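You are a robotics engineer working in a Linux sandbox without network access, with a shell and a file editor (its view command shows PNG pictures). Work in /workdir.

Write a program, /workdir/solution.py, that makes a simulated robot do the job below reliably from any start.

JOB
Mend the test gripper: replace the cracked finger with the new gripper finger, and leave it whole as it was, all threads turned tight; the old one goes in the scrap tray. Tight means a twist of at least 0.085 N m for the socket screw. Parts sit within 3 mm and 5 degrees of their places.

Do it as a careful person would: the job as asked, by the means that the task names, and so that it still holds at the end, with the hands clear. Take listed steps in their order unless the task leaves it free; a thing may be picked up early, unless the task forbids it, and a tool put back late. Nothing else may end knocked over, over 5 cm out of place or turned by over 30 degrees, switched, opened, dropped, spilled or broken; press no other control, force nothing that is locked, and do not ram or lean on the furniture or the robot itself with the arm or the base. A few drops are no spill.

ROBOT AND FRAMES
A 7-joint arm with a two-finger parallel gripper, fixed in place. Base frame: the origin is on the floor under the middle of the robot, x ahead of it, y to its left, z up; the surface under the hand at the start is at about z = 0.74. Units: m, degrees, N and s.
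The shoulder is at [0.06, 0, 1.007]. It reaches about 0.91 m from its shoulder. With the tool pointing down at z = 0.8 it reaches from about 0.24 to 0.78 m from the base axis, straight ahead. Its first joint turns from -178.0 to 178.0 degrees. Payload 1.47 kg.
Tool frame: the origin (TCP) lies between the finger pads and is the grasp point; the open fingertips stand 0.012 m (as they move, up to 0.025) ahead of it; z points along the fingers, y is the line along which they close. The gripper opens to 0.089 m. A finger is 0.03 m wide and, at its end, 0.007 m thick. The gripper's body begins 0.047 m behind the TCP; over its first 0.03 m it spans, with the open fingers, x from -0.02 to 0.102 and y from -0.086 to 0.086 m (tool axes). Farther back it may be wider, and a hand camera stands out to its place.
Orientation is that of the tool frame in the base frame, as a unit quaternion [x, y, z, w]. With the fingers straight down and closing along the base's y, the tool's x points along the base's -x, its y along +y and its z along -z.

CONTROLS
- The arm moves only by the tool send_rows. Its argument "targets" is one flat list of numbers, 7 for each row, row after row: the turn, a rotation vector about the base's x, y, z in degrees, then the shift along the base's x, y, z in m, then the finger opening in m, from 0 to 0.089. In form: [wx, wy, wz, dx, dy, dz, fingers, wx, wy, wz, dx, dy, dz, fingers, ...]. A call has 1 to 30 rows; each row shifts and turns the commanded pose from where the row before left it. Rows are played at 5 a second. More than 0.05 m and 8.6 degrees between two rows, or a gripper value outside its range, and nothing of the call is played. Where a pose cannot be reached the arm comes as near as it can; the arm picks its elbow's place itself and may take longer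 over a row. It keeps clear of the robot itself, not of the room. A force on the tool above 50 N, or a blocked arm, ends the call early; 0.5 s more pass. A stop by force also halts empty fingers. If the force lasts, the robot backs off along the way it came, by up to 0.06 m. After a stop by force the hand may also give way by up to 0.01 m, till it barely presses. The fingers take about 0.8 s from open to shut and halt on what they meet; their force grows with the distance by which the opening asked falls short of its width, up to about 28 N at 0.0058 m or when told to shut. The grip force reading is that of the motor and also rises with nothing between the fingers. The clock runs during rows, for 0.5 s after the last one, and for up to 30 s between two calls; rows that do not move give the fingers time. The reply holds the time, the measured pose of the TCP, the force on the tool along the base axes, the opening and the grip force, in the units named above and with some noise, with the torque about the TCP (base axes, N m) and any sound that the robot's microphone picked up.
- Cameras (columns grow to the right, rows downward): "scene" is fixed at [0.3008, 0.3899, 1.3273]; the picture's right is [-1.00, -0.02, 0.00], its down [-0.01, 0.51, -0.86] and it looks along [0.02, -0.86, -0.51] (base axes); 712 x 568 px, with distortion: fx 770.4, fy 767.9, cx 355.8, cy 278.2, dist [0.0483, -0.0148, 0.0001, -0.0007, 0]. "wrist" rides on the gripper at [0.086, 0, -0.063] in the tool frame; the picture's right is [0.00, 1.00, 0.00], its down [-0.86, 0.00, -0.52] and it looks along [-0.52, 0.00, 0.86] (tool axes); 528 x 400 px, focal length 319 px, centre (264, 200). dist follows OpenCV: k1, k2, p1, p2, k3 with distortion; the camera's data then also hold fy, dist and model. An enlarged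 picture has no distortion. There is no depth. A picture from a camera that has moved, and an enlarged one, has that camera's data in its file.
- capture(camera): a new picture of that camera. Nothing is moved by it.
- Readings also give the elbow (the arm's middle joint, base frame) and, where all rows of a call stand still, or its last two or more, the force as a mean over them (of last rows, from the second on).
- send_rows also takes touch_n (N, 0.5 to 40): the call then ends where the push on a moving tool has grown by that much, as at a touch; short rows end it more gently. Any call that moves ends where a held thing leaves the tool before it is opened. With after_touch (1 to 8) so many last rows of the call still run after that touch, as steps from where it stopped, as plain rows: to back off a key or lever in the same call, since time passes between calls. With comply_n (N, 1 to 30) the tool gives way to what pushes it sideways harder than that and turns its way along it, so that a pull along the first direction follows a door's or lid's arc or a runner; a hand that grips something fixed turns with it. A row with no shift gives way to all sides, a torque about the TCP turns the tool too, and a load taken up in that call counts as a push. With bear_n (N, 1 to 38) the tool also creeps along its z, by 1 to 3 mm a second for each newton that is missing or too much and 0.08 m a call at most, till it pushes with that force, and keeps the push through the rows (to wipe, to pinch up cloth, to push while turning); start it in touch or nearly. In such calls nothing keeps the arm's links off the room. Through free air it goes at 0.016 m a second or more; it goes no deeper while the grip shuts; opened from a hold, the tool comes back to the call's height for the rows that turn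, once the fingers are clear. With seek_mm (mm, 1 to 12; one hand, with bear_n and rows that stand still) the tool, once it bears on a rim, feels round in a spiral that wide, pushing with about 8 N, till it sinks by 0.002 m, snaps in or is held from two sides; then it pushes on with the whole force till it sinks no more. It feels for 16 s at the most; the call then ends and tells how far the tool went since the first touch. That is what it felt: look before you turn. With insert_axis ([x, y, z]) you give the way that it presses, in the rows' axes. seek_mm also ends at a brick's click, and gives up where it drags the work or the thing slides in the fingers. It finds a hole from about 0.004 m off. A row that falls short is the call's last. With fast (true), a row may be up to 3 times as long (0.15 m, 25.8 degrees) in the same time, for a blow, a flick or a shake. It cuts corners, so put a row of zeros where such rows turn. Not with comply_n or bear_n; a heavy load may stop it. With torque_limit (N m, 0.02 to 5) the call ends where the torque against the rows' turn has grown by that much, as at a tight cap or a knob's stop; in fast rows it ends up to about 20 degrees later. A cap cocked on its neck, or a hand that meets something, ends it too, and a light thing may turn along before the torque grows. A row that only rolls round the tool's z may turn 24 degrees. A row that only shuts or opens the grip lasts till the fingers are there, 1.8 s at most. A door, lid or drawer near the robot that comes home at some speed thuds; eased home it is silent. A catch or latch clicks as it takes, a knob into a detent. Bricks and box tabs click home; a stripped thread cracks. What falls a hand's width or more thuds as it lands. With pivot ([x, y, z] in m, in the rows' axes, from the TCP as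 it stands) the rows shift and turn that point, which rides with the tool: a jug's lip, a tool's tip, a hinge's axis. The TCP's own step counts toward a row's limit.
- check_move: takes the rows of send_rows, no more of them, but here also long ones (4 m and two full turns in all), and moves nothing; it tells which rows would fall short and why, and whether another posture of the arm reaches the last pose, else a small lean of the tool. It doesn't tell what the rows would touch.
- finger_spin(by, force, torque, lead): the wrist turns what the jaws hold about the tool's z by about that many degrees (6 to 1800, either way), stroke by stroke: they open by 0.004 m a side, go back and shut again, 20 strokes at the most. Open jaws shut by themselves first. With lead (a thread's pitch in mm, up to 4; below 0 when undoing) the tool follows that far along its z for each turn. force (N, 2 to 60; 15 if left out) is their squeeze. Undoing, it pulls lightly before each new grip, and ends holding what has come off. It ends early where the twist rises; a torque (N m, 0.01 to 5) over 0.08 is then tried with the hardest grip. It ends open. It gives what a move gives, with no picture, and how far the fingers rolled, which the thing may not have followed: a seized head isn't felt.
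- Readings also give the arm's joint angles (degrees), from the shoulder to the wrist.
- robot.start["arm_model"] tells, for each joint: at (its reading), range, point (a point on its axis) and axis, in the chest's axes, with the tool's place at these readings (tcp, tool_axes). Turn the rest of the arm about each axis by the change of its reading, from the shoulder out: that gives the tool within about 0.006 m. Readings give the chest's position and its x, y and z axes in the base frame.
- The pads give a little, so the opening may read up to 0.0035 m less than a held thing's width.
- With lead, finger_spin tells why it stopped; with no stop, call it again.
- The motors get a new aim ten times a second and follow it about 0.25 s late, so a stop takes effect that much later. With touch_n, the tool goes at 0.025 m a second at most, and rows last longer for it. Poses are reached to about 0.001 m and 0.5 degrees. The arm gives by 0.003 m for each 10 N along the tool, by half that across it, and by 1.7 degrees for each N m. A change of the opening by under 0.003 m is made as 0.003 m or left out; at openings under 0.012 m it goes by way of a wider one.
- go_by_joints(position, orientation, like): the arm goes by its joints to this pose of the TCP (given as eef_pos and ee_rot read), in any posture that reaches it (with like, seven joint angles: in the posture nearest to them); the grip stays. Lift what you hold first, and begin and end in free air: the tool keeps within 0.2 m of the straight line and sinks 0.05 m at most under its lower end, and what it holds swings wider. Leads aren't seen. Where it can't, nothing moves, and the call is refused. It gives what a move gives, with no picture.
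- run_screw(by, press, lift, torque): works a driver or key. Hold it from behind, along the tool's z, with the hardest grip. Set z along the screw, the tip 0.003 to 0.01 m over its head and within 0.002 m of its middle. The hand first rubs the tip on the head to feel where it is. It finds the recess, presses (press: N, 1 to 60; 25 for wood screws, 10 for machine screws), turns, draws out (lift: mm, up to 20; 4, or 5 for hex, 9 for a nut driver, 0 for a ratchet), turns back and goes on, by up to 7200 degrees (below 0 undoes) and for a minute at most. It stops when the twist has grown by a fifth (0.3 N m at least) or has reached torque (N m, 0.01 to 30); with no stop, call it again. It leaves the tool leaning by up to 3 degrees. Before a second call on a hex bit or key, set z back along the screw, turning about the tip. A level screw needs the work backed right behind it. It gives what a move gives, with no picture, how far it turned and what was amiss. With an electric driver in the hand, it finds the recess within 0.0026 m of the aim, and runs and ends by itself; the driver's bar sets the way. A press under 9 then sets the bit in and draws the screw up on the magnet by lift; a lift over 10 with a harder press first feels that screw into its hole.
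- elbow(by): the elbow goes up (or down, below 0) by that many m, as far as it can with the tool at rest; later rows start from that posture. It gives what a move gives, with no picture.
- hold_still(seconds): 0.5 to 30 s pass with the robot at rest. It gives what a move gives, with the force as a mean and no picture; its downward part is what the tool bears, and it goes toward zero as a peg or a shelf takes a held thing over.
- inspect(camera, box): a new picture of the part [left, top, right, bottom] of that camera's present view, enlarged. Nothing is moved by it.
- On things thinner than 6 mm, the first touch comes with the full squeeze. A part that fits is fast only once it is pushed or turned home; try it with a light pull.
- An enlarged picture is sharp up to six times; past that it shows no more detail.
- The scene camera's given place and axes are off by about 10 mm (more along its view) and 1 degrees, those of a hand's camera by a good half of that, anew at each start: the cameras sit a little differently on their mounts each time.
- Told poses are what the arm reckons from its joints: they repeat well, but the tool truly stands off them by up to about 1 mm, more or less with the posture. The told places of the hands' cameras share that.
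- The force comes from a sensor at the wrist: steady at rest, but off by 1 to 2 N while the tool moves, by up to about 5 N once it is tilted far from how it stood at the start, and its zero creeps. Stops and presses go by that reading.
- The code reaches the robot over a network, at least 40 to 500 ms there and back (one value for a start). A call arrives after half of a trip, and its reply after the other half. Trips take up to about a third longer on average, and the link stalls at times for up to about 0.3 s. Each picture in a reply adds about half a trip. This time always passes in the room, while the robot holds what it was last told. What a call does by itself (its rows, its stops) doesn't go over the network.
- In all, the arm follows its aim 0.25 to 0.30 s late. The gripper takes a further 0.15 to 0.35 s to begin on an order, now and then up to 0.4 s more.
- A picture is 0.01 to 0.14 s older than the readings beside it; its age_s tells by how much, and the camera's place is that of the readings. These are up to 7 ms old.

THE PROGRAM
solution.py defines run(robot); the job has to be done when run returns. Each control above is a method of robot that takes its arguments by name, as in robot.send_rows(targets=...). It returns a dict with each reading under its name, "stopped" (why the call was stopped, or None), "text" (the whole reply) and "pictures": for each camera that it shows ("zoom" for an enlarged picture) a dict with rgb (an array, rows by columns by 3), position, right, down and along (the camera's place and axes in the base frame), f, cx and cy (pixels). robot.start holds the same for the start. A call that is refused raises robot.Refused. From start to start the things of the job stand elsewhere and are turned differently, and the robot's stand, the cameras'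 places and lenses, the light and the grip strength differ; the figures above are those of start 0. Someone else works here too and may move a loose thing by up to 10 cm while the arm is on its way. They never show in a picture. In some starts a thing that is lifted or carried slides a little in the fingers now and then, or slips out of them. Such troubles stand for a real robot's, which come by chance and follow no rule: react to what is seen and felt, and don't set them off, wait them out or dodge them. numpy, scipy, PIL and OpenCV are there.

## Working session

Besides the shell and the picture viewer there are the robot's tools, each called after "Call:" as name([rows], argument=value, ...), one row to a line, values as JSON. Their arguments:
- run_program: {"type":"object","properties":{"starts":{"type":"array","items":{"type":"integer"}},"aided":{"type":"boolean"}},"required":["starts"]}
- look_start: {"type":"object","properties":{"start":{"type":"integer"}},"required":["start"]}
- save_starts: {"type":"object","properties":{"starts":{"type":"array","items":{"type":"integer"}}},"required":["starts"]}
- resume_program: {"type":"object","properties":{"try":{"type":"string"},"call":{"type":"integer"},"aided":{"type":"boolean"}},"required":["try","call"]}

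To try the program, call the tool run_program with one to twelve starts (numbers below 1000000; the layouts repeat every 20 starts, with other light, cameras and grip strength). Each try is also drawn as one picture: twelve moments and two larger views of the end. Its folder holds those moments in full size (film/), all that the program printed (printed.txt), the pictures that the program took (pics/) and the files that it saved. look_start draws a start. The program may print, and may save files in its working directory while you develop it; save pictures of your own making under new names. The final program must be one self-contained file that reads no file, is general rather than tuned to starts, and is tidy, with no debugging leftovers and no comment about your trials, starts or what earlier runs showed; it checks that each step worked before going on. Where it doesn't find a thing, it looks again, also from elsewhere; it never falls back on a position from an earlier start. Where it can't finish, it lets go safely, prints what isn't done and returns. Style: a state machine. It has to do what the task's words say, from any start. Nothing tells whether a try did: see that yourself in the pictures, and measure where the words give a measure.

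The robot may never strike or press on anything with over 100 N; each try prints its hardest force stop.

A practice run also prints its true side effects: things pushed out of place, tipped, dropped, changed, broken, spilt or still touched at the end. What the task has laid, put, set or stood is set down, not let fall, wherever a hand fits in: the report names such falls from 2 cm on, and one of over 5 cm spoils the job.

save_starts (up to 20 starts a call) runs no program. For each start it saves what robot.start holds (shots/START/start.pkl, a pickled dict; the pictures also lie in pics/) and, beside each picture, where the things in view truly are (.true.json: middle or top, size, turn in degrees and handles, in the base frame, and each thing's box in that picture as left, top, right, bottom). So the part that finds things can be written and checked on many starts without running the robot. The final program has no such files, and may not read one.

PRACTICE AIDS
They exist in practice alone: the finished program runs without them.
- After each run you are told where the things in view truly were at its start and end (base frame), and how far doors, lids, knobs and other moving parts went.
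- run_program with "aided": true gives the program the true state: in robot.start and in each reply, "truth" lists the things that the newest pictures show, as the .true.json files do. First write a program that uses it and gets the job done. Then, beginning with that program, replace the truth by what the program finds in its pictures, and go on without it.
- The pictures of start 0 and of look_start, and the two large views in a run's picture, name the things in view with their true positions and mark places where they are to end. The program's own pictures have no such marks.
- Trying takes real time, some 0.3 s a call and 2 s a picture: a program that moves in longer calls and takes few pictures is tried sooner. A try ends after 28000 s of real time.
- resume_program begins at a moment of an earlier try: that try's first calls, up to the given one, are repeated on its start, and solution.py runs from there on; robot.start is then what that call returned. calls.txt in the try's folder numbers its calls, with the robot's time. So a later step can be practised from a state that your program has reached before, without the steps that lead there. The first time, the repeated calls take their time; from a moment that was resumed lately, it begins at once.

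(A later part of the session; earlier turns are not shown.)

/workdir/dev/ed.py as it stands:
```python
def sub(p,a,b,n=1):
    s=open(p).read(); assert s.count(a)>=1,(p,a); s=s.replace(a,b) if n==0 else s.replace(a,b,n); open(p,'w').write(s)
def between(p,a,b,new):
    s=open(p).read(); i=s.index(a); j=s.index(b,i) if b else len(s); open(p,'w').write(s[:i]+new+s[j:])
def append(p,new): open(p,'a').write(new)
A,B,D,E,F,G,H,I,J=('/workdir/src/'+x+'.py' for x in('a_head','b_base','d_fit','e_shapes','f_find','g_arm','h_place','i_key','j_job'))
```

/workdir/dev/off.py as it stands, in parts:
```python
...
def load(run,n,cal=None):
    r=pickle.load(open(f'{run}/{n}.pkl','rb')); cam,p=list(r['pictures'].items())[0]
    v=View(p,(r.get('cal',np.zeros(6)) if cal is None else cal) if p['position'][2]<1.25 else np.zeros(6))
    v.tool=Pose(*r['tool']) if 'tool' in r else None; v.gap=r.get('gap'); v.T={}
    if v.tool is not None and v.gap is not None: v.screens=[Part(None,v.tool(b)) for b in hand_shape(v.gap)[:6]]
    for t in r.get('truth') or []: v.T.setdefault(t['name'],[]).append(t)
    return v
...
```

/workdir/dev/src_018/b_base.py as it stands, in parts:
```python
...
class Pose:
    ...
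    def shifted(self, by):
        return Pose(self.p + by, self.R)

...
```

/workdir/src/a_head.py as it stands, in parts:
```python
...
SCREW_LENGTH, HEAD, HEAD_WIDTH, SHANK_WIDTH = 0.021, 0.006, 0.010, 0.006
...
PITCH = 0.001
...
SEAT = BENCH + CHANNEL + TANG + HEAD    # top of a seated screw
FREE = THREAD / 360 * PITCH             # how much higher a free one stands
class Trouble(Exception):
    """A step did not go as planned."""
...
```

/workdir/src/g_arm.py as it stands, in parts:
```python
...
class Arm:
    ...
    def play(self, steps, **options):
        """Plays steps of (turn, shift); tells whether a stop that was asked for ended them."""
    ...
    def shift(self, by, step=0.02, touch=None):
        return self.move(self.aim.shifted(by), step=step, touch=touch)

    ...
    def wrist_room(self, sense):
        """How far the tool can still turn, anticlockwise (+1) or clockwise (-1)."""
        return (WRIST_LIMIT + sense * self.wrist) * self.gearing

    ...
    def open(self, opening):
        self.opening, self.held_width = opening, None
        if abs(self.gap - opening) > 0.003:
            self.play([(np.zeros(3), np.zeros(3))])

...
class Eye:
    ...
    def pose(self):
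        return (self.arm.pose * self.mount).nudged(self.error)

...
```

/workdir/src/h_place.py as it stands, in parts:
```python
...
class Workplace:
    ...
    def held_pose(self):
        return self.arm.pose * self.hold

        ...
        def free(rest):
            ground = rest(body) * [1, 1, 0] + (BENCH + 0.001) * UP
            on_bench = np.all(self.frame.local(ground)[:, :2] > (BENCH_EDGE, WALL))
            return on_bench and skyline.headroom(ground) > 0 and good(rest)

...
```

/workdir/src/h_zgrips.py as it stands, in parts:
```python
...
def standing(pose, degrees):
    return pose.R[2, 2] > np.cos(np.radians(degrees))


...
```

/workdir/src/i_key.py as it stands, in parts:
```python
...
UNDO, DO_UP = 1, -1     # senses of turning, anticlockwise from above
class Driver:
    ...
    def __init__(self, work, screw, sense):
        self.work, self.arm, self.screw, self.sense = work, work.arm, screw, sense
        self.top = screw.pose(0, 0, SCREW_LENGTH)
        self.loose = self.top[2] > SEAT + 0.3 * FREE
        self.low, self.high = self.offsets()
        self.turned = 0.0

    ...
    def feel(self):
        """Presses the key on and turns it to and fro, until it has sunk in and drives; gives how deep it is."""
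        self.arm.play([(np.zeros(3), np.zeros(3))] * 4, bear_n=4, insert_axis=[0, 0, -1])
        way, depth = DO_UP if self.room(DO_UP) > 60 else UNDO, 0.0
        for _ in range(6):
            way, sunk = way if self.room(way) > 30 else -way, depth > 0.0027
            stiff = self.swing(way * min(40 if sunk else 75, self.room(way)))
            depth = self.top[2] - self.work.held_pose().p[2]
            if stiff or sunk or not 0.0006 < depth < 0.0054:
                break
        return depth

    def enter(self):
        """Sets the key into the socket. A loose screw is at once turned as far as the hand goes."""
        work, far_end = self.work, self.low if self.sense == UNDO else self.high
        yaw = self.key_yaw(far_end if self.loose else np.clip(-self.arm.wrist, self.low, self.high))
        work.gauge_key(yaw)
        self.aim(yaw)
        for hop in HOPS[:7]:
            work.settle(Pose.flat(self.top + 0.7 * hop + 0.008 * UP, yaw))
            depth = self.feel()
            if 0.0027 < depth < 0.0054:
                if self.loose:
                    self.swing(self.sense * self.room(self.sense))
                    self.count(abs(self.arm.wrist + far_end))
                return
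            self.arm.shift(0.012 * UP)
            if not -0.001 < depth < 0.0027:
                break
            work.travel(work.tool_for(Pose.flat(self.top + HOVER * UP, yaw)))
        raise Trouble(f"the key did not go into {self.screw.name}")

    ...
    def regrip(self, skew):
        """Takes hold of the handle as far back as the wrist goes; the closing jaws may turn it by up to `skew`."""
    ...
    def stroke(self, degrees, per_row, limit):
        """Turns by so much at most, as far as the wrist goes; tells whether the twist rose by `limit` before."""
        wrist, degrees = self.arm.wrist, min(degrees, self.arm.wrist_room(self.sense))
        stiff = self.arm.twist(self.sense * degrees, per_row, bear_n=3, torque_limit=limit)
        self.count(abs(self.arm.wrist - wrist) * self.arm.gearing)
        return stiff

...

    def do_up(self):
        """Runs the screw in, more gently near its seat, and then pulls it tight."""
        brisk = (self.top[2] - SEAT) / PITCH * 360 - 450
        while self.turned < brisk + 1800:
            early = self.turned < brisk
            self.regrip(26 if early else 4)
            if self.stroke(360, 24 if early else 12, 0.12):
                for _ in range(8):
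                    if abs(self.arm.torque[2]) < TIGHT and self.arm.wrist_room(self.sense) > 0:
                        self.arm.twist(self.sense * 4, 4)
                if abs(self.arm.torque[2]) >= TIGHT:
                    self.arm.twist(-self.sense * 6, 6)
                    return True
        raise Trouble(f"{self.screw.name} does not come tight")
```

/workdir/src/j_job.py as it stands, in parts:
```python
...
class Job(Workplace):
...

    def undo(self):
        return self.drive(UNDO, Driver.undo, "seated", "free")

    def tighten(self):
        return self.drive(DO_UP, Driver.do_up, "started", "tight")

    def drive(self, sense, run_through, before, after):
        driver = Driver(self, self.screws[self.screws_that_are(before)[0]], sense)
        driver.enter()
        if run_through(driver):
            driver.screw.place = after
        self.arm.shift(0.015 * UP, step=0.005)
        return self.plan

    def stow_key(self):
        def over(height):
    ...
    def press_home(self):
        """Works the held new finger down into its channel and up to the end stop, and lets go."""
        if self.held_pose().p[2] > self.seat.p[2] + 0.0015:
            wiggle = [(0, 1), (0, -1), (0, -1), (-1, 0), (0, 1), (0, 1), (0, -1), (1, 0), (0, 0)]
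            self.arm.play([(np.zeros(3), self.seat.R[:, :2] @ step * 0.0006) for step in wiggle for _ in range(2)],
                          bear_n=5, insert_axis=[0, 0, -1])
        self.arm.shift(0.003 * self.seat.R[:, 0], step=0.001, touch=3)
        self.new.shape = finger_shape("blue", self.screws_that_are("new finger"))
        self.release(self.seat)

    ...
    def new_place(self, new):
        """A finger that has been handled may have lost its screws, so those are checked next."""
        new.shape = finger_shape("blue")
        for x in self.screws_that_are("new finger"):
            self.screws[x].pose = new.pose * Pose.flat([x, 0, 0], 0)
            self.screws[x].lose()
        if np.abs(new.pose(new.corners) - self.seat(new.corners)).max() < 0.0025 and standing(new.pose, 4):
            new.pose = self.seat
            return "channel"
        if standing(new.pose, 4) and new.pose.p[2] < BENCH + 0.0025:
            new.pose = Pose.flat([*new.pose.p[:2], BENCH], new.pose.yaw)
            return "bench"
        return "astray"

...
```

```bash
cd /workdir; cat > dev/seatfit.py <<'EOF'
import glob,re,pickle,sys,os
import numpy as np
ns={}
exec(''.join(open(f).read() for f in sorted(glob.glob('/workdir/src/*.py'))),ns)
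P=ns['Pose'];c=np.concatenate([p.corners for p in ns['finger_shape']('blue')])
out=[]
for f in sorted(glob.glob('runs/0[12][0-9]_*/notes.txt')):
    if int(f[5:8])<17: continue
    for l in open(f):
        m=re.match(r'\[(\d+) .*new_place channel',l)
        if m:
            n=int(m.group(1));M=pickle.load(open(f[:-9]+'meta.pkl','rb'))
            fit=[x for x in M['fits'] if x['n']==n][-1];fr=[x for x in M['looks'] if x['n']==n][-1]['frame']
            seat=P(*fr).shifted([0,0,0.028]);d=P(*fit['pose'])(c)-seat(c)
            out.append((round(d[:,2].max()*1e3,2),round(np.abs(d).max()*1e3,2),f[5:-10]))
print(sorted(out)[-8:]); print(sorted(out,key=lambda o:o[1])[-6:])
EOF
python3 dev/seatfit.py
```

```text
[(np.float64(-0.16), np.float64(0.66), '018_start9'), (np.float64(0.13), np.float64(0.72), '020_start2'), (np.float64(0.19), np.float64(0.59), '019_start64'), (np.float64(0.27), np.float64(0.61), '018_start44'), (np.float64(0.33), np.float64(0.96), '017_start1'), (np.float64(0.68), np.float64(0.8), '021_start45'), (np.float64(0.73), np.float64(0.73), '020_start5'), (np.float64(2.38), np.float64(2.38), '021_start5')]
[(np.float64(-0.99), np.float64(1.53), '021_start41'), (np.float64(-1.33), np.float64(1.54), '017_start26'), (np.float64(-1.09), np.float64(1.57), '018_start43'), (np.float64(-0.24), np.float64(1.7), '018_start42'), (np.float64(-1.56), np.float64(1.86), '018_start26'), (np.float64(2.38), np.float64(2.38), '021_start5')]
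```

```bash
cd /workdir; cat > /tmp/e1.py <<'EOF'
exec(open('/workdir/dev/ed.py').read())
sub(I,"""        self.loose = self.top[2] > SEAT + 0.3 * FREE
""","""        self.loose = self.top[2] > SEAT + 0.3 * FREE
        self.deepest = min(0.008, self.top[2] - SEAT + HEAD - 0.0006)     # any deeper, and the tip is beside the head
""")
sub(I,"not 0.0006 < depth < 0.0054:","not 0.0006 < depth < self.deepest:")
sub(I,"""            if 0.0027 < depth < 0.0054:
""","""            if 0.0027 < depth < self.deepest:
                self.top[2] -= max(0.0, depth - 0.0045)
""")
between(I,"    def undo(self):","    def do_up(self):",'''    def undo(self):
        """Runs the screw out; tells whether it is free.

        A screw that is nearly free would not hold the key up. So the last stroke begins well before that, and the key
        is not let go at all in a screw that is loose already.
        """
        needed = (SEAT + FREE - self.top[2]) / PITCH * 360 + 50
        while needed - self.turned > 230 and not self.loose:
            self.regrip(26)
            room = self.arm.wrist_room(UNDO)
            if self.stroke(max(20, room - 180) if 50 < needed - self.turned - room < 180 else room, 24, 0.6):
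                raise Trouble(f"{self.screw.name} does not turn")
        return self.turned >= needed

''')
sub(J,'''        if self.held_pose().p[2] > self.seat.p[2] + 0.0015:
            wiggle = [(0, 1), (0, -1), (0, -1), (-1, 0), (0, 1), (0, 1), (0, -1), (1, 0), (0, 0)]
            self.arm.play([(np.zeros(3), self.seat.R[:, :2] @ step * 0.0006) for step in wiggle for _ in range(2)],
                          bear_n=5, insert_axis=[0, 0, -1])
        self.arm.shift(0.003 * self.seat.R[:, 0], step=0.001, touch=3)
''','''        wiggle = [(0, 1), (0, -1), (0, -1), (-1, 0), (0, 1), (0, 1), (0, -1), (0, 0)]
        self.arm.play([(np.zeros(3), self.seat.R[:, :2] @ step * 0.0006) for step in wiggle for _ in range(2)],
                      bear_n=5, insert_axis=[0, 0, -1])
        self.arm.shift(0.004 * self.seat.R[:, 0], step=0.001, touch=3)
''')
sub(J,'''        if np.abs(new.pose(new.corners) - self.seat(new.corners)).max() < 0.0025 and standing(new.pose, 4):
''','''        off_seat = new.pose(new.corners) - self.seat(new.corners)
        if np.abs(off_seat).max() < 0.0025 and off_seat[:, 2].max() < 0.0015:
''')
EOF
python3 /tmp/e1.py; grep -n "FIT_NEW" -A8 runs/021_start5/notes.txt | cut -c1-160; python3 - <<'EOF'
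import json
for run in ('021_start5','021_start4','021_start17'):
    print(run)
    for l in open(f'/workdir/runs/{run}/log.jsonl'):
        d=json.loads(l)
        if d['tag']=='fit_new' and d['call']=='send_rows':
            r=d['reply'];print(d['n'],{k:v for k,v in d['args'].items() if k!='targets'},r['eef_pos'],r['ft_force'],r['stopped'])
EOF
```

```text
110:[326 t584] FIT_NEW
111-[329 t586]    fit_held [38.4, -0.1, 33.1] was [41.1, 0.0, 31.5] lean [-0.0, -0.0] q0.85 true centre [1.8, -3.5, 21.6]
112-[339 t601] CHECK_THING
113-[344 t609]    locate the new finger mid [-36.3, 2.6, 39.1] true [-36.6, 3.3, 39.0] tilt 2 up [0.03, 0.0, 1.0] y0.3 q0.90
114-[344 t609]    new_place channel
115-[344 t609] CHECK_THING
116-[348 t616]    locate the front screw mid [-12.6, 0.4, 38.4] true [-13.3, 0.9, 38.0] tilt 0 up [0.03, 0.0, 1.0] y0.3 q0.97
117-[348 t616]    screw_place started
118-[348 t616] CHECK_THING
021_start5
327 {} [0.4181, 0.3252, 0.8196] [0.1, 1.4, -1.2] None
330 {} [0.3897, 0.3689, 0.8171] [0.1, 1.2, -1.0] None
331 {} [0.391, 0.3683, 0.8169] [0.3, 1.3, -0.9] None
332 {} [0.3897, 0.3688, 0.8176] [0.5, 1.2, -0.8] None
333 {} [0.3909, 0.3682, 0.8172] [0.5, 1.4, -0.9] None
334 {} [0.3898, 0.3685, 0.8169] [0.3, 1.1, -1.2] None
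335 {} [0.3899, 0.3684, 0.817] [0.3, 1.1, -1.3] None
336 {'touch_n': 3} [0.3909, 0.3687, 0.8023] [0.4, 0.9, -0.8] stopped in row 8: the force on the tool changed by as much as was asked; the commanded pose now lies on the row's line, as far along as the tool got
337 {'touch_n': 3} [0.3913, 0.3697, 0.8021] [-0.5, 0.8, -0.7] stopped in row 4: the force on the tool changed by as much as was asked; the commanded pose now lies on the row's line, as far along as the tool got
338 {} [0.3914, 0.3698, 0.8022] [0.3, 1.1, -0.3] None
339 {} [0.3917, 0.3699, 0.8521] [1.1, 1.6, 0.3] None
021_start4Traceback (most recent call last):
  File "<stdin>", line 4, in <module>
FileNotFoundError: [Errno 2] No such file or directory: '/workdir/runs/021_start4/log.jsonl'
```

```bash
cd /workdir; python3 - <<'EOF'
import json,glob,numpy as np
k=0
for f in sorted(glob.glob('/workdir/runs/0[12][0-9]_*/log.jsonl')):
    if int(f[14:17])<15: continue
    L=[json.loads(l) for l in open(f) if '"fit_new"' in l or '"fetch_new"' in l]
    for i,d in enumerate(L):
        if d['args'].get('bear_n'):
            k+=1
            if k<9:
              print(f[14:-10])
              for e in L[i-1:i+2]:
                r=e['reply'];print('  ',e['n'],r['eef_pos'],r['ft_force'],(r['stopped'] or '')[:18])
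print(k)
EOF
```

```text
016_start0
   261 [0.2616, -0.4232, 0.8019] [1.1, -0.4, -2.6] stopped in row 6: 
   262 [0.2613, -0.4229, 0.797] [-0.8, 0.9, 4.8] 
   263 [0.2614, -0.423, 0.797] [-0.2, 0.3, 3.0] stopped in row 3: 
017_start15
   282 [0.5302, 0.2971, 0.8013] [0.9, 0.6, -1.4] stopped in row 6: 
   283 [0.5301, 0.2972, 0.7972] [-2.6, -1.8, 6.1] 
   284 [0.5306, 0.2977, 0.7973] [-0.6, -0.7, 2.5] stopped in row 3: 
017_start19
   273 [0.5294, 0.1557, 0.8024] [0.6, 0.5, -1.4] stopped in row 6: 
   274 [0.5294, 0.1552, 0.7977] [-0.7, -0.4, 4.8] 
   275 [0.5298, 0.1554, 0.7976] [0.2, 0.0, 2.8] stopped in row 3: 
017_start2
   291 [0.3879, 0.296, 0.8012] [0.7, 1.3, -1.9] stopped in row 6: 
   292 [0.3876, 0.2961, 0.7966] [-2.8, 0.9, 4.5] 
   293 [0.3885, 0.2971, 0.7963] [-1.3, -0.1, 3.2] stopped in row 4: 
017_start5
   275 [0.3892, 0.3677, 0.7997] [0.1, 1.9, -1.3] stopped in row 7: 
   276 [0.3892, 0.3678, 0.7972] [-0.3, 1.8, 3.1] 
   277 [0.3901, 0.3688, 0.7972] [-1.1, 0.4, 2.5] stopped in row 4: 
018_start26
   278 [0.4253, 0.404, 0.7981] [2.2, -0.8, -1.2] stopped in row 8: 
   279 [0.4261, 0.4049, 0.7967] [0.7, -3.8, 5.5] 
   280 [0.4264, 0.4052, 0.7968] [0.4, -2.1, 2.2] stopped in row 3: 
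018_start42
   283 [0.3883, 0.2972, 0.8009] [1.4, 2.0, -0.7] stopped in row 7: 
   284 [0.3884, 0.2969, 0.7971] [0.1, 0.8, 4.2] 
   285 [0.3884, 0.2969, 0.7971] [-0.2, -0.2, 3.1] stopped in row 4: 
018_start43
   288 [0.4595, 0.3674, 0.7997] [0.2, 0.1, -1.1] stopped in row 7: 
   289 [0.4587, 0.3672, 0.7968] [-1.8, -0.8, 4.7] 
   290 [0.4592, 0.3677, 0.7968] [-0.5, -0.6, 2.8] stopped in row 4: 
16
```

```bash
cd /workdir; cat > /tmp/e1.py <<'EOF'
exec(open('/workdir/dev/ed.py').read())
sub(J,"(0, 1), (0, 1), (0, -1), (0, 0)]","(0, 1), (0, 1), (0, -1), (1, 0), (0, 0)]")
sub(J,"self.arm.shift(0.004 * self.seat.R[:, 0], step=0.001, touch=3)","self.arm.shift(0.003 * self.seat.R[:, 0], step=0.001, touch=3)")
EOF
python3 /tmp/e1.py; cat dev/build.sh; dev/build.sh; cp solution.py dev/sol_022.py; python3 -c "import solution" ; rm -f notes.txt; cat src/c_cal.py src/d_fit.py src/f_find.py
```

```text
#!/bin/bash
# build.sh [final]
cd /workdir
python3 - "$1" <<'P'
import glob,sys
s='\n\n'.join(open(f).read().strip('\n')+'\n' for f in sorted(glob.glob('src/*.py')))
if sys.argv[1]!='final': s+=open('dev/tail.py').read()
open('solution.py','w').write(s); compile(s,'solution.py','exec'); print(len(s.split('\n')),'lines')
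P
2109 lines

# ---------------------------------------------------------------- the hand camera's mount

PATCH_STEP = 0.0003


def lettering_patch(view, frame, half):
    grid = level_grid(frame, half, PATCH_STEP)
    return blur(grey(view.sample(grid)), 1.5), grid


def fit_mount(views, guess):
    """Finds the hand camera's mounting error from several views of the lettering on the gripper's body.

    Gives the error, the lettering's frame and the worst misfit in m.
    """
    error, frame = np.zeros(6), guess
    marks = np.array([[x, y, 0.0] for x in (-0.003, 0.003) for y in (-0.025, 0.025)])
    for _ in range(3):
        for view in views:
            view.pose = view.told.nudged(error)
        patch, grid = lettering_patch(views[0], frame, (0.022, 0.046))
        ink = cv2.boxFilter(np.clip(patch - blur(patch, 8), 0, None), -1, (26, 190))[110:-110, 40:-40]
        frame = Pose(grid[110:-110, 40:-40].reshape(-1, 3)[ink.argmax()], frame.R)
        template, _ = lettering_patch(views[0], frame, (0.008, 0.034))
        in_template = marks[:, :2] / PATCH_STEP + (np.array(template.shape[::-1]) - 1) / 2
        seen = []
        for view in views:
            patch, grid = lettering_patch(view, frame, (0.024, 0.050))
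            corner = cv2.minMaxLoc(cv2.matchTemplate(patch, template, cv2.TM_CCOEFF_NORMED))[3]
            warp = np.float32([[1, 0, corner[0]], [0, 1, corner[1]]])
            try:
                likeness, warp = cv2.findTransformECC(template, patch, warp, cv2.MOTION_AFFINE, (3, 60, 1e-6), None, 1)
            except cv2.error:
                continue
            if likeness > 0.8:
                found = (in_template @ warp[:, :2].T + warp[:, 2]) * PATCH_STEP
                seen.append((view, view.project(grid[0, 0] + found @ frame.R[:, :2].T)))

        def misfit(x):
            spots = []
            for view, pixels in seen:
                view.pose = view.told.nudged(x[:6])
                spots.append(view.on_level(pixels, x[6])[:, :2])
            spread = np.array(spots) - np.mean(spots, 0)
            return np.r_[spread.ravel(), 0.3 * (x[6] - guess.p[2]), 0.003 * x[:6]] * 1000

        solved = least_squares(misfit, np.r_[error, frame.p[2]], x_scale=1e-3)
        error = solved.x[:6]
        frame = Pose([*frame.p[:2], solved.x[6]], frame.R)
    worst = np.abs(misfit(solved.x)[:-7]).max() / 1000 if len(seen) >= len(views) - 1 else 1.0
    return error, frame, worst

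# ---------------------------------------------------------------- fitting shapes to pictures

def box(x, y, z):
    return np.stack(np.meshgrid(x, y, z, indexing="ij"), -1).reshape(-1, 3).astype(float)


def prism(radius, z, sides=24, at=(0.0, 0.0), start=0.0):
    angles = np.radians(start + np.arange(sides) * 360.0 / sides)
    return np.array([[at[0] + radius * np.cos(a), at[1] + radius * np.sin(a), c] for c in z for a in angles])


def rounded_box(half, radius, z):
    angles = np.radians([0, 45, 90])
    corner = np.array([[np.cos(a) * np.cos(b), np.sin(a) * np.cos(b), np.sin(b)] for a in angles for b in angles])
    corner = np.array(half) - radius + radius * corner
    return np.concatenate([corner * signs for signs in box((-1, 1), (-1, 1), (-1, 1))]) + [0, 0, z]


def cue(rgb, look):
    """A measure that is high on things of that look; steel mirrors what is near, so any change counts for it."""
    r, g, b = np.moveaxis(np.log(rgb + 12), -1, 0)
    if look == "steel":
        return np.stack([2 * (r - g), b - g, (r + g + b) / 6], -1)
    return {"red": r - g, "blue": b - r, "dark": -(r + g + b) / 3}[look]


class Part:
    """A convex piece of a thing. Its outline is looked for if it has a look; unless flat, it hides what is behind."""

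    def __init__(self, look, corners):
        self.look, self.corners = look, np.array(corners, float)
        self.walls = None
        if np.linalg.matrix_rank(self.corners - self.corners[0], 1e-6) == 3:
            self.walls = np.unique(ConvexHull(self.corners).equations.round(6), axis=0)

    def hides(self, points, eye):
        start = points @ self.walls[:, :3].T + self.walls[:, 3] + 0.0002
        rate = (eye - points) @ self.walls[:, :3].T
        crossing = -start / np.where(np.abs(rate) < 1e-9, 1e-9, rate)
        return np.where(rate <= -1e-9, crossing, 0).max(1) < np.where(rate > -1e-9, crossing, 1).min(1)


def outline(view, pose, parts, spacing=4.0):
    """Points along a shape's outline in a view: for each part its look, its points and their outward normals."""
    eye, found = pose.local(view.pose.p), []
    for part in parts:
        if part.look is None:
            continue
        pixels = view.project(pose(part.corners)).astype(np.float32)
        order = cv2.convexHull(pixels, returnPoints=False).ravel()
        corners, sides = part.corners[order], np.roll(pixels[order], -1, 0) - pixels[order]
        lengths = np.linalg.norm(sides, axis=1) + 1e-6
        ends = np.cumsum(lengths)
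        along = np.arange(spacing / 2, ends[-1], max(spacing, ends[-1] / 250))
        i = np.searchsorted(ends, along)
        share = (1 - (ends[i] - along) / lengths[i])[:, None]
        points = corners[i] * (1 - share) + np.roll(corners, -1, 0)[i] * share
        normals = np.column_stack([sides[i, 1], -sides[i, 0]]) / lengths[i, None]
        keep = np.ones(len(points), bool)
        for other in parts:
            if other is not part and other.walls is not None and len(points):
                keep &= ~other.hides(points, eye)
        if keep.any():
            found.append((part.look, points[keep], normals[keep]))
    return found


def find_edges(view, look, pixels, normals, reach):
    """Looks for an edge along each normal; gives how far out it lies (pixels) and how strong it is."""
    offsets = np.arange(-round(2 * reach) - 6, round(2 * reach) + 7) / 2
    tangents = normals[:, ::-1] * [1, -1]
    profile = sum(sample(view.rgb, (pixels + t * tangents)[:, None] + offsets[:, None] * normals[:, None])
                  for t in (-2, -1, 0, 1, 2)) / 5
    measure = cue(profile, look)
    drop = (measure[:, :-6] + measure[:, 1:-5] - measure[:, 5:-1] - measure[:, 6:]) / 2
    drop = np.linalg.norm(drop, axis=-1) if drop.ndim == 3 else drop
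    offsets = offsets[3:-3]
    summit = (drop >= np.roll(drop, 1, 1)) & (drop >= np.roll(drop, -1, 1)) & (np.abs(offsets) <= reach)
    best = (drop * summit * np.exp(-0.5 * (offsets / reach) ** 2)).argmax(1)
    rows = np.arange(len(best))
    steep = np.linalg.norm(profile[:, 5:-1] - profile[:, 1:-5], axis=-1) * (np.abs(offsets - offsets[best, None]) < 2)
    steep = np.clip(steep - 0.6 * steep.max(1, keepdims=True), 0, None) + 1e-9
    return steep @ offsets / steep.sum(1), (drop * summit)[rows, best]


def fit_shape(views, parts, place, count, reach, prior=None, in_view=0.0):
    """Moves a shape onto the edges that the views show.

    place(x) gives its pose for `count` numbers that start at 0, and prior(x) may add misfits in m. The edges are
    looked for within `reach` (m) at first. Gives the pose and the share of the visible outline that lies on
    edges; if less of the outline than `in_view` is visible, that counts against it.
    """
    x = np.zeros(count)
    spans = [reach, reach]
    while spans[-1] > 0.0008:
        spans.append(spans[-1] * 0.6)
    for span in spans:
        pose, seen, whole = place(x), [], 0
        for view in views:
            for look, points, normals in outline(view, pose, parts):
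                whole, visible = whole + len(points), view.shows(pose(points))
                if not visible.any():
                    continue
                points, normals = points[visible], normals[visible]
                pixel = np.median(view.pose.local(pose(points))[:, 2]) / view.f
                at = view.project(pose(points))
                out, strength = find_edges(view, look, at, normals, max(2.0, span / pixel))
                weight = np.clip(strength / 0.08 - 0.3, 0, 1)
                seen.append((view, points, normals, (at * normals).sum(1) + out, weight, pixel))
        if not seen:
            return pose, 0.0

        def misfit(x):
            pose = place(x)
            return np.concatenate([((view.project(pose(points)) * normals).sum(1) - edge) * pixel
                                   for view, points, normals, edge, _, pixel in seen])

        def slopes(function):
            return np.column_stack([(function(x + d) - function(x)) / 1e-5 for d in np.eye(count) * 1e-5])

        weight = np.concatenate([s[4] for s in seen])
        off, slope = misfit(x), slopes(misfit)
        extra, extra_slope = (prior(x), slopes(prior)) if prior else (np.zeros(0), np.zeros((0, count)))
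        change = np.zeros(count)
        for _ in range(6):
            w = weight / (1 + ((off + slope @ change) / (span / 4)) ** 2)
            normal = slope.T @ (slope * w[:, None]) + extra_slope.T @ extra_slope + 1e-5 * np.eye(count)
            change = -np.linalg.solve(normal, slope.T @ (w * off) + extra_slope.T @ extra)
        x = x + change
    size = np.linalg.norm(np.ptp(np.concatenate([part.corners for part in parts]), axis=0))
    limit = np.concatenate([np.full(len(s[1]), max(0.0004, 0.006 * size, 1.2 * s[5])) for s in seen])
    return place(x), np.sum((np.abs(misfit(x)) < limit) & (weight > 0.3)) / max(len(limit), 60, in_view * whole)


def fit_best(views, parts, places, count, reach, prior=None):
    """fit_shape from several starts; gives the fit with most of its outline on edges."""
    return max((fit_shape(views, parts, place, count, reach, prior) for place in places), key=lambda fit: fit[1])


def fit_freely(views, parts, starts, rounds, possible):
    """Fits a shape in all six directions from some poses, and then again and again from round about the best fits.

    Only fits with a `possible` pose count.
    """
    corners = np.concatenate([part.corners for part in parts])
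    middle = Pose((corners.min(0) + corners.max(0)) / 2, np.eye(3))
    size, random = np.linalg.norm(np.ptp(corners, axis=0)), np.random.default_rng(0)
    stiffness = np.array([0.02, 0.02, 0.02, 0, 0, 0])

    def fit(start):
        pose, share = fit_shape(views, parts, lambda x: (start * middle).nudged(x) * middle.inverse(), 6,
                                0.002 + 0.03 * size, lambda x: stiffness * x, 0.55)
        return (pose, share) if possible(pose) else (start, 0.0)

    fits = sorted(map(fit, starts), key=lambda fit: -fit[1])
    for _ in range(rounds):
        if fits[0][1] > 0.85:
            break
        hops = random.normal(0, [0.15] * 3 + [0.06 * size] * 3, (40, 6))
        starts = [(fits[i % min(5, len(fits))][0] * middle).nudged(hop) * middle.inverse() for i, hop in enumerate(hops)]
        fits = sorted(fits + [fit(start) for start in starts], key=lambda fit: -fit[1])
    return fits[0]


def run_end(evidence):
    """Index at which a run of positive evidence ends."""
    return int(np.cumsum(np.clip(evidence, -0.2, 0.2)).argmax())

# ---------------------------------------------------------------- searching pictures for things

def difference(view, earlier):
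    """How much each pixel differs from all near it in an earlier view, leaving out changes of the light."""
    rows, columns = np.indices(view.rgb.shape[:2])
    now = np.log(blur(view.rgb, 0.8) + 12)
    then = np.log(blur(earlier.sample(view.on_level(np.dstack([columns, rows]), BENCH + 0.01)), 0.8) + 12)
    now -= cv2.medianBlur(np.uint8(np.clip((now - then) * 100 + 128, 0, 255)), 51).astype(np.float32) / 100 - 1.28
    near = np.ones((3, 3), np.uint8)
    return np.maximum(now - cv2.dilate(then, near), cv2.erode(then, near) - now).max(-1)


def colour_maps(view):
    """For each kind of colour, a picture from -1 (not that colour) to 1; 0 where the hand is in the way."""
    r, g, b = np.moveaxis(np.log(blur(view.rgb, 0.8) + 12), -1, 0)
    greenness = g - (r + b) / 2
    bench = (greenness > 0.08) & (greenness < 0.2) & (g >= np.median(g) - 0.3)
    if bench.sum() < 500:
        bench = greenness >= np.percentile(greenness, 95)
    warm, cool, light = (m - np.median(m[bench]) for m in (r - g, b - g, g))
    maps = {"bench": np.minimum((0.065 - np.abs(warm)) / 0.025, (0.2 - np.abs(cool)) / 0.05),
            "red": (warm - 0.5) / 0.1,
            "blue": (b - r - 0.35) / 0.15,
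            "dark": (-light - 0.3) / 0.15,
            "cream": np.minimum.reduce([(warm - 0.08) / 0.03, (0.35 - warm) / 0.05, (light + 0.3) / 0.15])}
    if view.earlier:
        bare = np.maximum(np.minimum(maps["bench"], (light + 0.6) / 0.1), maps["red"])
        maps["changed"] = np.minimum((difference(view, view.earlier) - 0.1) / 0.06, 0.5 - 1.5 * bare)
    seen = np.ones(g.shape, np.uint8)
    for part in view.screens:
        corners = part.corners[view.pose.local(part.corners)[:, 2] > 0.01]
        if len(corners) > 2:
            cv2.fillConvexPoly(seen, cv2.convexHull(np.int32(view.project(corners))), 0)
    seen = cv2.erode(seen, np.ones((9, 9), np.uint8))
    return {name: np.float32(np.clip(m, -1, 1) * seen) for name, m in maps.items()}


def find_pattern(views, marks, around, half, step, yaws, allowed=None):
    """Searches level places within `half` of a point for a pattern; gives its frame on the bench and a score up to 1.

    Each mark is (colour, weight, x range, y range, height over the bench). allowed(points) may rule places out.
    """
    size = int(max(np.hypot(x, y) for _, _, xs, ys, _ in marks for x in xs for y in ys) / step) + 2
    grid = level_grid(Pose([around[0], around[1], BENCH], np.eye(3)), [half + size * step] * 2, step)
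    maps, layers = [colour_maps(view) for view in views], {}
    for colour, z in {(mark[0], mark[4]) for mark in marks}:
        layer = sum(view.sample(grid + z * UP, blur(m[colour], 0.3 * step * view.f / (view.pose.p[2] - BENCH)))
                    for view, m in zip(views, maps))
        layers[colour, z] = np.clip(layer, -1, 1)
    places = grid[size:-size, size:-size]
    barred = ~allowed(places) if allowed else np.zeros(places.shape[:2], bool)
    best = (-1.0, Pose.flat(places[0, 0], 0))
    for yaw in yaws:
        kernels = {key: np.zeros((2 * size + 1,) * 2, np.float32) for key in layers}
        for colour, weight, xs, ys, z in marks:
            corners = (box(xs, ys, [0])[[0, 1, 3, 2]] @ turn(UP, yaw).T)[:, :2] / step + size
            area = cv2.fillConvexPoly(np.zeros_like(kernels[colour, z]), np.int32(corners * 16), 1.0, shift=4)
            kernels[colour, z] += weight * area / area.sum()
        score = sum(cv2.matchTemplate(layers[key], kernels[key], cv2.TM_CCORR) for key in layers)
        score = np.where(barred, -1, blur(score, 1.0) / sum(abs(mark[1]) for mark in marks))
        if score.max() > best[0]:
            best = (float(score.max()), Pose.flat(places.reshape(-1, 3)[score.argmax()], yaw))
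    return best[1], best[0]


def search(views, marks, around, half, step, period=360, allowed=None):
    """find_pattern over all headings, and then more finely near the best."""
    rough, _ = find_pattern(views, marks, around, half, step, np.arange(0, period, 10), allowed)
    return find_pattern(views, marks, rough.p, 2 * step, step / 3, rough.yaw + np.arange(-8, 9, 2), allowed)
```

Call:
run_program(starts=[2,5,9,19,26,41,45,46,47,55,14,20], aided=true)

```text
start 2: the program ran to its end; ended at 909 s after 478 calls; force stops 0; side effects: none; picture: runs/022_start2/film.png
truly, at the start (base frame, m): gripper finger middle [0.43, 0.16, 0.75], turned 113.0 degrees; socket screw middle [0.426, 0.336, 0.773], turned -45.0 degrees; socket screw middle [0.408, 0.317, 0.773], turned -45.0 degrees; cracked finger middle [0.389, 0.302, 0.778], turned -45.0 degrees; scrap top [0.258, 0.456, 0.744], turned -45.0 degrees; hex key middle [0.572, 0.228, 0.797], turned -14.0 degrees; tool block middle [0.548, 0.235, 0.756], turned -14.0 degrees; scrap tray middle [0.258, 0.456, 0.754], turned -45.0 degrees
truly, at the end (base frame, m): gripper finger middle [0.39, 0.302, 0.778], turned -45.0 degrees; socket screw middle [0.426, 0.336, 0.773], turned -176.0 degrees; socket screw middle [0.408, 0.317, 0.773], turned -105.0 degrees; cracked finger middle [0.259, 0.459, 0.754], turned -45.0 degrees; scrap top [0.258, 0.456, 0.744], turned -45.0 degrees; hex key middle [0.572, 0.228, 0.797], turned 166.0 degrees; tool block middle [0.548, 0.236, 0.756], turned -14.0 degrees; scrap tray middle [0.258, 0.456, 0.754], turned -45.0 degrees; leaflet middle [0.618, 0.587, 0.873], turned -44.0 degrees
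turn_new: the new finger was not where it had been
done
t 909.3 calls 478

start 5: the program ran to its end; ended at 910 s after 511 calls; force stops 0; side effects: none; picture: runs/022_start5/film.png
truly, at the start (base frame, m): gripper finger middle [0.475, 0.235, 0.75], turned -126.0 degrees; socket screw middle [0.426, 0.407, 0.773], turned -45.0 degrees; socket screw middle [0.408, 0.388, 0.773], turned -45.0 degrees; cracked finger middle [0.389, 0.373, 0.778], turned -45.0 degrees; scrap top [0.258, 0.527, 0.744], turned -45.0 degrees; hex key middle [0.536, 0.279, 0.797], turned -41.0 degrees; tool block middle [0.517, 0.297, 0.756], turned -41.0 degrees; leaflet middle [0.646, 0.539, 0.873], turned -43.0 degrees
truly, at the end (base frame, m): gripper finger middle [0.39, 0.373, 0.778], turned -45.0 degrees; socket screw middle [0.426, 0.407, 0.773], turned -148.0 degrees; socket screw middle [0.408, 0.388, 0.773], turned 148.0 degrees; cracked finger middle [0.258, 0.528, 0.754], turned -46.0 degrees; scrap top [0.258, 0.527, 0.744], turned -45.0 degrees; hex key middle [0.537, 0.279, 0.797], turned -42.0 degrees; tool block middle [0.517, 0.297, 0.756], turned -42.0 degrees; scrap tray middle [0.258, 0.527, 0.754], turned -45.0 degrees; leaflet middle [0.646, 0.539, 0.873], turned -43.0 degrees
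take_old: it slipped out of the fingers
check_thing: the cracked finger is not to be seen
done
t 910.1 calls 511

start 9: the program ran to its end; ended at 876 s after 458 calls; force stops 0; side effects: none; picture: runs/022_start9/film.png
truly, at the start (base frame, m): gripper finger middle [0.575, 0.046, 0.75], turned -171.0 degrees; socket screw middle [0.568, 0.265, 0.773], turned -45.0 degrees; socket screw middle [0.549, 0.247, 0.773], turned -45.0 degrees; cracked finger middle [0.531, 0.232, 0.778], turned -45.0 degrees; scrap top [0.4, 0.385, 0.744], turned -45.0 degrees; motor driver middle [0.18, 0.442, 0.753], turned -45.0 degrees; plug-in relay middle [0.258, 0.477, 0.758], turned -45.0 degrees; motor driver middle [0.131, 0.491, 0.755], turned -45.0 degrees; plug-in relay middle [0.306, 0.525, 0.758], turned -45.0 degrees; scrap tray middle [0.4, 0.385, 0.754], turned -45.0 degrees; processor card middle [0.371, 0.58, 0.776], turned -45.0 degrees; card stand middle [0.373, 0.582, 0.748], turned -45.0 degrees
truly, at the end (base frame, m): gripper finger middle [0.531, 0.231, 0.778], turned -44.0 degrees; socket screw middle [0.568, 0.265, 0.773], turned 163.0 degrees; socket screw middle [0.549, 0.247, 0.773], turned 130.0 degrees; cracked finger middle [0.402, 0.387, 0.754], turned -45.0 degrees; scrap top [0.4, 0.385, 0.744], turned -45.0 degrees; hex key middle [0.729, 0.178, 0.797], turned 144.0 degrees; tool block middle [0.706, 0.193, 0.756], turned -36.0 degrees; scrap tray middle [0.4, 0.385, 0.754], turned -45.0 degrees; leaflet middle [0.788, 0.391, 0.873], turned -59.0 degrees
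tighten: the key did not go into the rear screw
done
t 875.5 calls 458

start 19: the program ran to its end; ended at 754 s after 447 calls; force stops 0; side effects: none; picture: runs/022_start19/film.png
truly, at the start (base frame, m): gripper finger middle [0.559, 0.039, 0.75], turned 123.0 degrees; socket screw middle [0.568, 0.194, 0.773], turned -45.0 degrees; socket screw middle [0.549, 0.176, 0.773], turned -45.0 degrees; cracked finger middle [0.531, 0.161, 0.778], turned -45.0 degrees; scrap top [0.4, 0.315, 0.744], turned -45.0 degrees; plug-in relay middle [0.258, 0.407, 0.758], turned -45.0 degrees; motor driver middle [0.18, 0.371, 0.753], turned -45.0 degrees; motor driver middle [0.131, 0.421, 0.755], turned -45.0 degrees; plug-in relay middle [0.306, 0.455, 0.758], turned -45.0 degrees; processor card middle [0.371, 0.509, 0.776], turned -45.0 degrees; scrap tray middle [0.4, 0.315, 0.754], turned -45.0 degrees; card stand middle [0.373, 0.511, 0.748], turned -45.0 degrees
truly, at the end (base frame, m): gripper finger middle [0.531, 0.161, 0.778], turned -45.0 degrees; socket screw middle [0.568, 0.194, 0.773], turned -178.0 degrees; socket screw middle [0.549, 0.176, 0.773], turned -124.0 degrees; cracked finger middle [0.4, 0.315, 0.754], turned -45.0 degrees; scrap top [0.4, 0.315, 0.744], turned -45.0 degrees; hex key middle [0.756, 0.177, 0.797], turned 152.0 degrees; scrap tray middle [0.4, 0.315, 0.754], turned -45.0 degrees; tool block middle [0.732, 0.19, 0.756], turned -29.0 degrees; leaflet middle [0.774, 0.426, 0.873], turned -41.0 degrees; plug-in relay middle [0.258, 0.407, 0.758], turned -45.0 degrees
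done
t 753.6 calls 447

start 26: the program ran to its end; ended at 829 s after 467 calls; force stops 0; side effects: none; picture: runs/022_start26/film.png
truly, at the start (base frame, m): gripper finger middle [0.474, 0.246, 0.75], turned -57.0 degrees; socket screw middle [0.462, 0.442, 0.773], turned -45.0 degrees; socket screw middle [0.443, 0.424, 0.773], turned -45.0 degrees; cracked finger middle [0.425, 0.408, 0.778], turned -45.0 degrees; scrap top [0.293, 0.562, 0.744], turned -45.0 degrees; hex key middle [0.577, 0.338, 0.797], turned -48.0 degrees
truly, at the end (base frame, m): gripper finger middle [0.425, 0.408, 0.778], turned -45.0 degrees; socket screw middle [0.462, 0.442, 0.773], turned 145.0 degrees; socket screw middle [0.443, 0.424, 0.773], turned 170.0 degrees; cracked finger middle [0.295, 0.564, 0.754], turned -45.0 degrees; scrap top [0.293, 0.562, 0.744], turned -45.0 degrees; hex key middle [0.578, 0.338, 0.797], turned -48.0 degrees; tool block middle [0.561, 0.358, 0.756], turned -49.0 degrees; scrap tray middle [0.293, 0.562, 0.754], turned -45.0 degrees; leaflet middle [0.616, 0.619, 0.873], turned -46.0 degrees
stow_key: the key did not go into its block
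done
t 828.9 calls 467

start 41: the program ran to its end; ended at 726 s after 429 calls; force stops 0; side effects: none; picture: runs/022_start41/film.png
truly, at the start (base frame, m): gripper finger middle [0.332, 0.534, 0.75], turned -96.0 degrees; socket screw middle [0.214, 0.639, 0.773], turned 0.0 degrees; socket screw middle [0.214, 0.613, 0.773], turned 0.0 degrees; cracked finger middle [0.212, 0.589, 0.778], turned 0.0 degrees; scrap top [0.01, 0.605, 0.744], turned 0.0 degrees
truly, at the end (base frame, m): gripper finger middle [0.212, 0.589, 0.778], turned 0.0 degrees; socket screw middle [0.214, 0.639, 0.773], turned -126.0 degrees; socket screw middle [0.214, 0.613, 0.773], turned 179.0 degrees; cracked finger middle [0.009, 0.606, 0.754], turned 0.0 degrees; scrap top [0.01, 0.605, 0.744], turned 0.0 degrees; hex key middle [0.358, 0.661, 0.797], turned 172.0 degrees; tool block middle [0.334, 0.667, 0.756], turned -8.0 degrees; scrap tray middle [0.01, 0.605, 0.754], turned 0.0 degrees; leaflet middle [0.268, 0.922, 0.873], turned 12.0 degrees; plug-in relay middle [-0.155, 0.57, 0.758], turned 0.0 degrees
done
t 726.4 calls 429

start 45: the program ran to its end; ended at 852 s after 495 calls; force stops 0; side effects: none; picture: runs/022_start45/film.png
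truly, at the start (base frame, m): gripper finger middle [0.475, 0.235, 0.75], turned -126.0 degrees; socket screw middle [0.426, 0.407, 0.773], turned -45.0 degrees; socket screw middle [0.408, 0.388, 0.773], turned -45.0 degrees; cracked finger middle [0.389, 0.373, 0.778], turned -45.0 degrees; scrap top [0.258, 0.527, 0.744], turned -45.0 degrees; scrap tray middle [0.258, 0.527, 0.754], turned -45.0 degrees; plug-in relay middle [0.117, 0.619, 0.758], turned -45.0 degrees; plug-in relay middle [0.165, 0.667, 0.758], turned -45.0 degrees; hex key middle [0.536, 0.279, 0.797], turned -41.0 degrees; processor card middle [0.229, 0.722, 0.776], turned -45.0 degrees; tool block middle [0.517, 0.297, 0.756], turned -41.0 degrees; card stand middle [0.231, 0.723, 0.748], turned -45.0 degrees
truly, at the end (base frame, m): gripper finger middle [0.389, 0.373, 0.778], turned -44.0 degrees; socket screw middle [0.426, 0.407, 0.773], turned 146.0 degrees; socket screw middle [0.408, 0.388, 0.773], turned 149.0 degrees; cracked finger middle [0.259, 0.529, 0.754], turned -45.0 degrees; scrap top [0.258, 0.527, 0.744], turned -45.0 degrees; hex key middle [0.535, 0.279, 0.797], turned -42.0 degrees; tool block middle [0.518, 0.297, 0.756], turned -41.0 degrees; scrap tray middle [0.258, 0.527, 0.754], turned -45.0 degrees; leaflet middle [0.646, 0.539, 0.873], turned -43.0 degrees
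take_old: it slipped out of the fingers
check_thing: the cracked finger is not to be seen
done
t 852.2 calls 495

start 46: the program ran to its end; ended at 821 s after 458 calls; force stops 0; side effects: none; picture: runs/022_start46/film.png
truly, at the start (base frame, m): gripper finger middle [0.474, 0.246, 0.75], turned -57.0 degrees; socket screw middle [0.462, 0.442, 0.773], turned -45.0 degrees; socket screw middle [0.443, 0.424, 0.773], turned -45.0 degrees; cracked finger middle [0.425, 0.408, 0.778], turned -45.0 degrees; scrap top [0.293, 0.562, 0.744], turned -45.0 degrees; motor driver middle [0.074, 0.619, 0.753], turned -45.0 degrees; plug-in relay middle [0.152, 0.654, 0.758], turned -45.0 degrees; scrap tray middle [0.293, 0.562, 0.754], turned -45.0 degrees; plug-in relay middle [0.2, 0.702, 0.758], turned -45.0 degrees; processor card middle [0.265, 0.757, 0.776], turned -45.0 degrees; card stand middle [0.267, 0.759, 0.748], turned -45.0 degrees
truly, at the end (base frame, m): gripper finger middle [0.425, 0.408, 0.778], turned -45.0 degrees; socket screw middle [0.462, 0.442, 0.773], turned -143.0 degrees; socket screw middle [0.443, 0.424, 0.773], turned 151.0 degrees; cracked finger middle [0.295, 0.564, 0.754], turned -46.0 degrees; scrap top [0.293, 0.562, 0.744], turned -45.0 degrees; hex key middle [0.578, 0.337, 0.797], turned -49.0 degrees; tool block middle [0.56, 0.357, 0.756], turned -49.0 degrees; scrap tray middle [0.293, 0.562, 0.754], turned -45.0 degrees; leaflet middle [0.616, 0.619, 0.873], turned -46.0 degrees; plug-in relay middle [0.152, 0.654, 0.758], turned -45.0 degrees
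turn_new: it slipped out of the fingers
done
t 821.4 calls 458

start 47: the program ran to its end; ended at 1270 s after 632 calls; force stops 0; side effects: none; picture: runs/022_start47/film.png
truly, at the start (base frame, m): gripper finger middle [0.118, -0.479, 0.75], turned -153.0 degrees; socket screw middle [0.3, -0.462, 0.773], turned -135.0 degrees; socket screw middle [0.282, -0.443, 0.773], turned -135.0 degrees; cracked finger middle [0.267, -0.425, 0.778], turned -135.0 degrees; scrap top [0.421, -0.294, 0.744], turned -135.0 degrees; motor driver middle [0.477, -0.074, 0.753], turned -135.0 degrees; plug-in relay middle [0.513, -0.152, 0.758], turned -135.0 degrees; motor driver middle [0.527, -0.025, 0.755], turned -135.0 degrees; plug-in relay middle [0.561, -0.2, 0.758], turned -135.0 degrees; scrap tray middle [0.421, -0.294, 0.754], turned -135.0 degrees; motor driver middle [0.576, 0.025, 0.753], turned -135.0 degrees; processor card middle [0.615, -0.265, 0.776], turned -135.0 degrees
truly, at the end (base frame, m): gripper finger middle [0.267, -0.425, 0.778], turned -135.0 degrees; socket screw middle [0.3, -0.462, 0.773], turned 76.0 degrees; socket screw middle [0.282, -0.443, 0.773], turned 145.0 degrees; cracked finger middle [0.421, -0.296, 0.754], turned -135.0 degrees; scrap top [0.421, -0.294, 0.744], turned -135.0 degrees; hex key middle [0.222, -0.649, 0.797], turned 61.0 degrees; scrap tray middle [0.421, -0.294, 0.754], turned -135.0 degrees; tool block middle [0.235, -0.623, 0.756], turned -118.0 degrees; leaflet middle [0.575, -0.56, 0.873], turned -143.0 degrees
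stow_key: the key did not go into its block
stow_key: the key did not go into its block
stow_key: the key did not go into its block
stow_key: the key did not go into its block
stow_key: the key did not go into its block
stow_key: the key did not go into its block
stow_key: the key did not go into its block
stow_key: the key did not go into its block
stow_key: it slipped out of the fingers
done
t 1270.2 calls 632

start 55: the program ran to its end; ended at 272 s after 131 calls; force stops 0; side effects: none; picture: runs/022_start55/film.png
truly, at the start (base frame, m): gripper finger middle [0.548, 0.119, 0.75], turned -86.0 degrees; socket screw middle [0.568, 0.336, 0.773], turned -45.0 degrees; socket screw middle [0.549, 0.317, 0.773], turned -45.0 degrees; cracked finger middle [0.531, 0.302, 0.778], turned -45.0 degrees; scrap top [0.4, 0.456, 0.744], turned -45.0 degrees; hex key middle [0.664, 0.152, 0.797], turned -48.0 degrees
truly, at the end (base frame, m): gripper finger middle [0.581, 0.107, 0.75], turned -164.0 degrees; socket screw middle [0.568, 0.336, 0.773], turned -45.0 degrees; socket screw middle [0.549, 0.318, 0.778], turned -25.0 degrees; cracked finger middle [0.531, 0.302, 0.778], turned -45.0 degrees; scrap top [0.4, 0.456, 0.744], turned -45.0 degrees; tool block middle [0.648, 0.173, 0.756], turned -48.0 degrees; scrap tray middle [0.4, 0.456, 0.754], turned -45.0 degrees; hex key middle [0.789, 0.264, 0.748], turned 152.0 degrees; plug-in relay middle [0.258, 0.548, 0.758], turned -45.0 degrees
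undo: it slipped out of the fingers
fetch_stray: the hand cannot get at the hex key
fetch_stray: the hand cannot get at the hex key
fetch_stray: the hand cannot get at the hex key
fetch_stray: the hand cannot get at the hex key
fetch_stray: the hand cannot get at the hex key
fetch_stray: the hand cannot get at the hex key
fetch_stray: the hand cannot get at the hex key
fetch_stray: the hand cannot get at the hex key
fetch_stray: the hand cannot get at the hex key
fetch_stray: the hand cannot get at the hex key
not done: the cracked finger is not in the scrap tray
not done: the new finger is not fitted
not done: the front screw is not tight in the new finger
not done: the rear screw is not tight in the new finger
not done: the hex key is not back in its block
t 272.1 calls 131

start 14: the program ran to its end; ended at 738 s after 450 calls; force stops 0; side effects: none; picture: runs/022_start14/film.png
truly, at the start (base frame, m): gripper finger middle [0.529, -0.325, 0.75], turned -38.0 degrees; socket screw middle [0.639, -0.164, 0.773], turned -90.0 degrees; socket screw middle [0.613, -0.164, 0.773], turned -90.0 degrees; cracked finger middle [0.589, -0.161, 0.778], turned -90.0 degrees; scrap top [0.605, 0.04, 0.744], turned -90.0 degrees; hex key middle [0.667, -0.334, 0.797], turned -68.0 degrees; tool block middle [0.659, -0.309, 0.756], turned -68.0 degrees
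truly, at the end (base frame, m): gripper finger middle [0.589, -0.162, 0.778], turned -90.0 degrees; socket screw middle [0.639, -0.164, 0.773], turned 161.0 degrees; socket screw middle [0.613, -0.164, 0.773], turned -158.0 degrees; cracked finger middle [0.606, 0.04, 0.754], turned -91.0 degrees; scrap top [0.605, 0.04, 0.744], turned -90.0 degrees; hex key middle [0.67, -0.334, 0.797], turned -69.0 degrees; tool block middle [0.659, -0.309, 0.756], turned -68.0 degrees; scrap tray middle [0.605, 0.04, 0.754], turned -90.0 degrees; leaflet middle [0.903, -0.079, 0.873], turned -90.0 degrees
done
t 737.8 calls 450

start 20: the program ran to its end; ended at 995 s after 542 calls; force stops 0; side effects: none; picture: runs/022_start20/film.png
truly, at the start (base frame, m): gripper finger middle [0.125, -0.36, 0.75], turned -2.0 degrees; socket screw middle [0.3, -0.462, 0.773], turned -135.0 degrees; socket screw middle [0.282, -0.443, 0.773], turned -135.0 degrees; cracked finger middle [0.267, -0.425, 0.778], turned -135.0 degrees; scrap top [0.421, -0.294, 0.744], turned -135.0 degrees; scrap tray middle [0.421, -0.294, 0.754], turned -135.0 degrees; plug-in relay middle [0.513, -0.152, 0.758], turned -135.0 degrees; plug-in relay middle [0.561, -0.2, 0.758], turned -135.0 degrees; processor card middle [0.615, -0.265, 0.776], turned -135.0 degrees; motor driver middle [0.477, -0.074, 0.753], turned -135.0 degrees; card stand middle [0.617, -0.267, 0.748], turned -135.0 degrees; motor driver middle [0.527, -0.025, 0.755], turned -135.0 degrees; leaflet middle [0.551, -0.541, 0.873], turned -131.0 degrees; motor driver middle [0.576, 0.025, 0.753], turned -135.0 degrees
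truly, at the end (base frame, m): gripper finger middle [0.267, -0.425, 0.778], turned -135.0 degrees; socket screw middle [0.3, -0.462, 0.773], turned 83.0 degrees; socket screw middle [0.282, -0.443, 0.773], turned 128.0 degrees; cracked finger middle [0.424, -0.294, 0.754], turned -135.0 degrees; scrap top [0.421, -0.294, 0.744], turned -135.0 degrees; hex key middle [0.206, -0.656, 0.797], turned -122.0 degrees; scrap tray middle [0.421, -0.294, 0.754], turned -135.0 degrees; tool block middle [0.222, -0.632, 0.756], turned -123.0 degrees; leaflet middle [0.551, -0.541, 0.873], turned -131.0 degrees
undo: it slipped out of the fingers
stow_key: the key did not go into its block
done
t 995.1 calls 542
```

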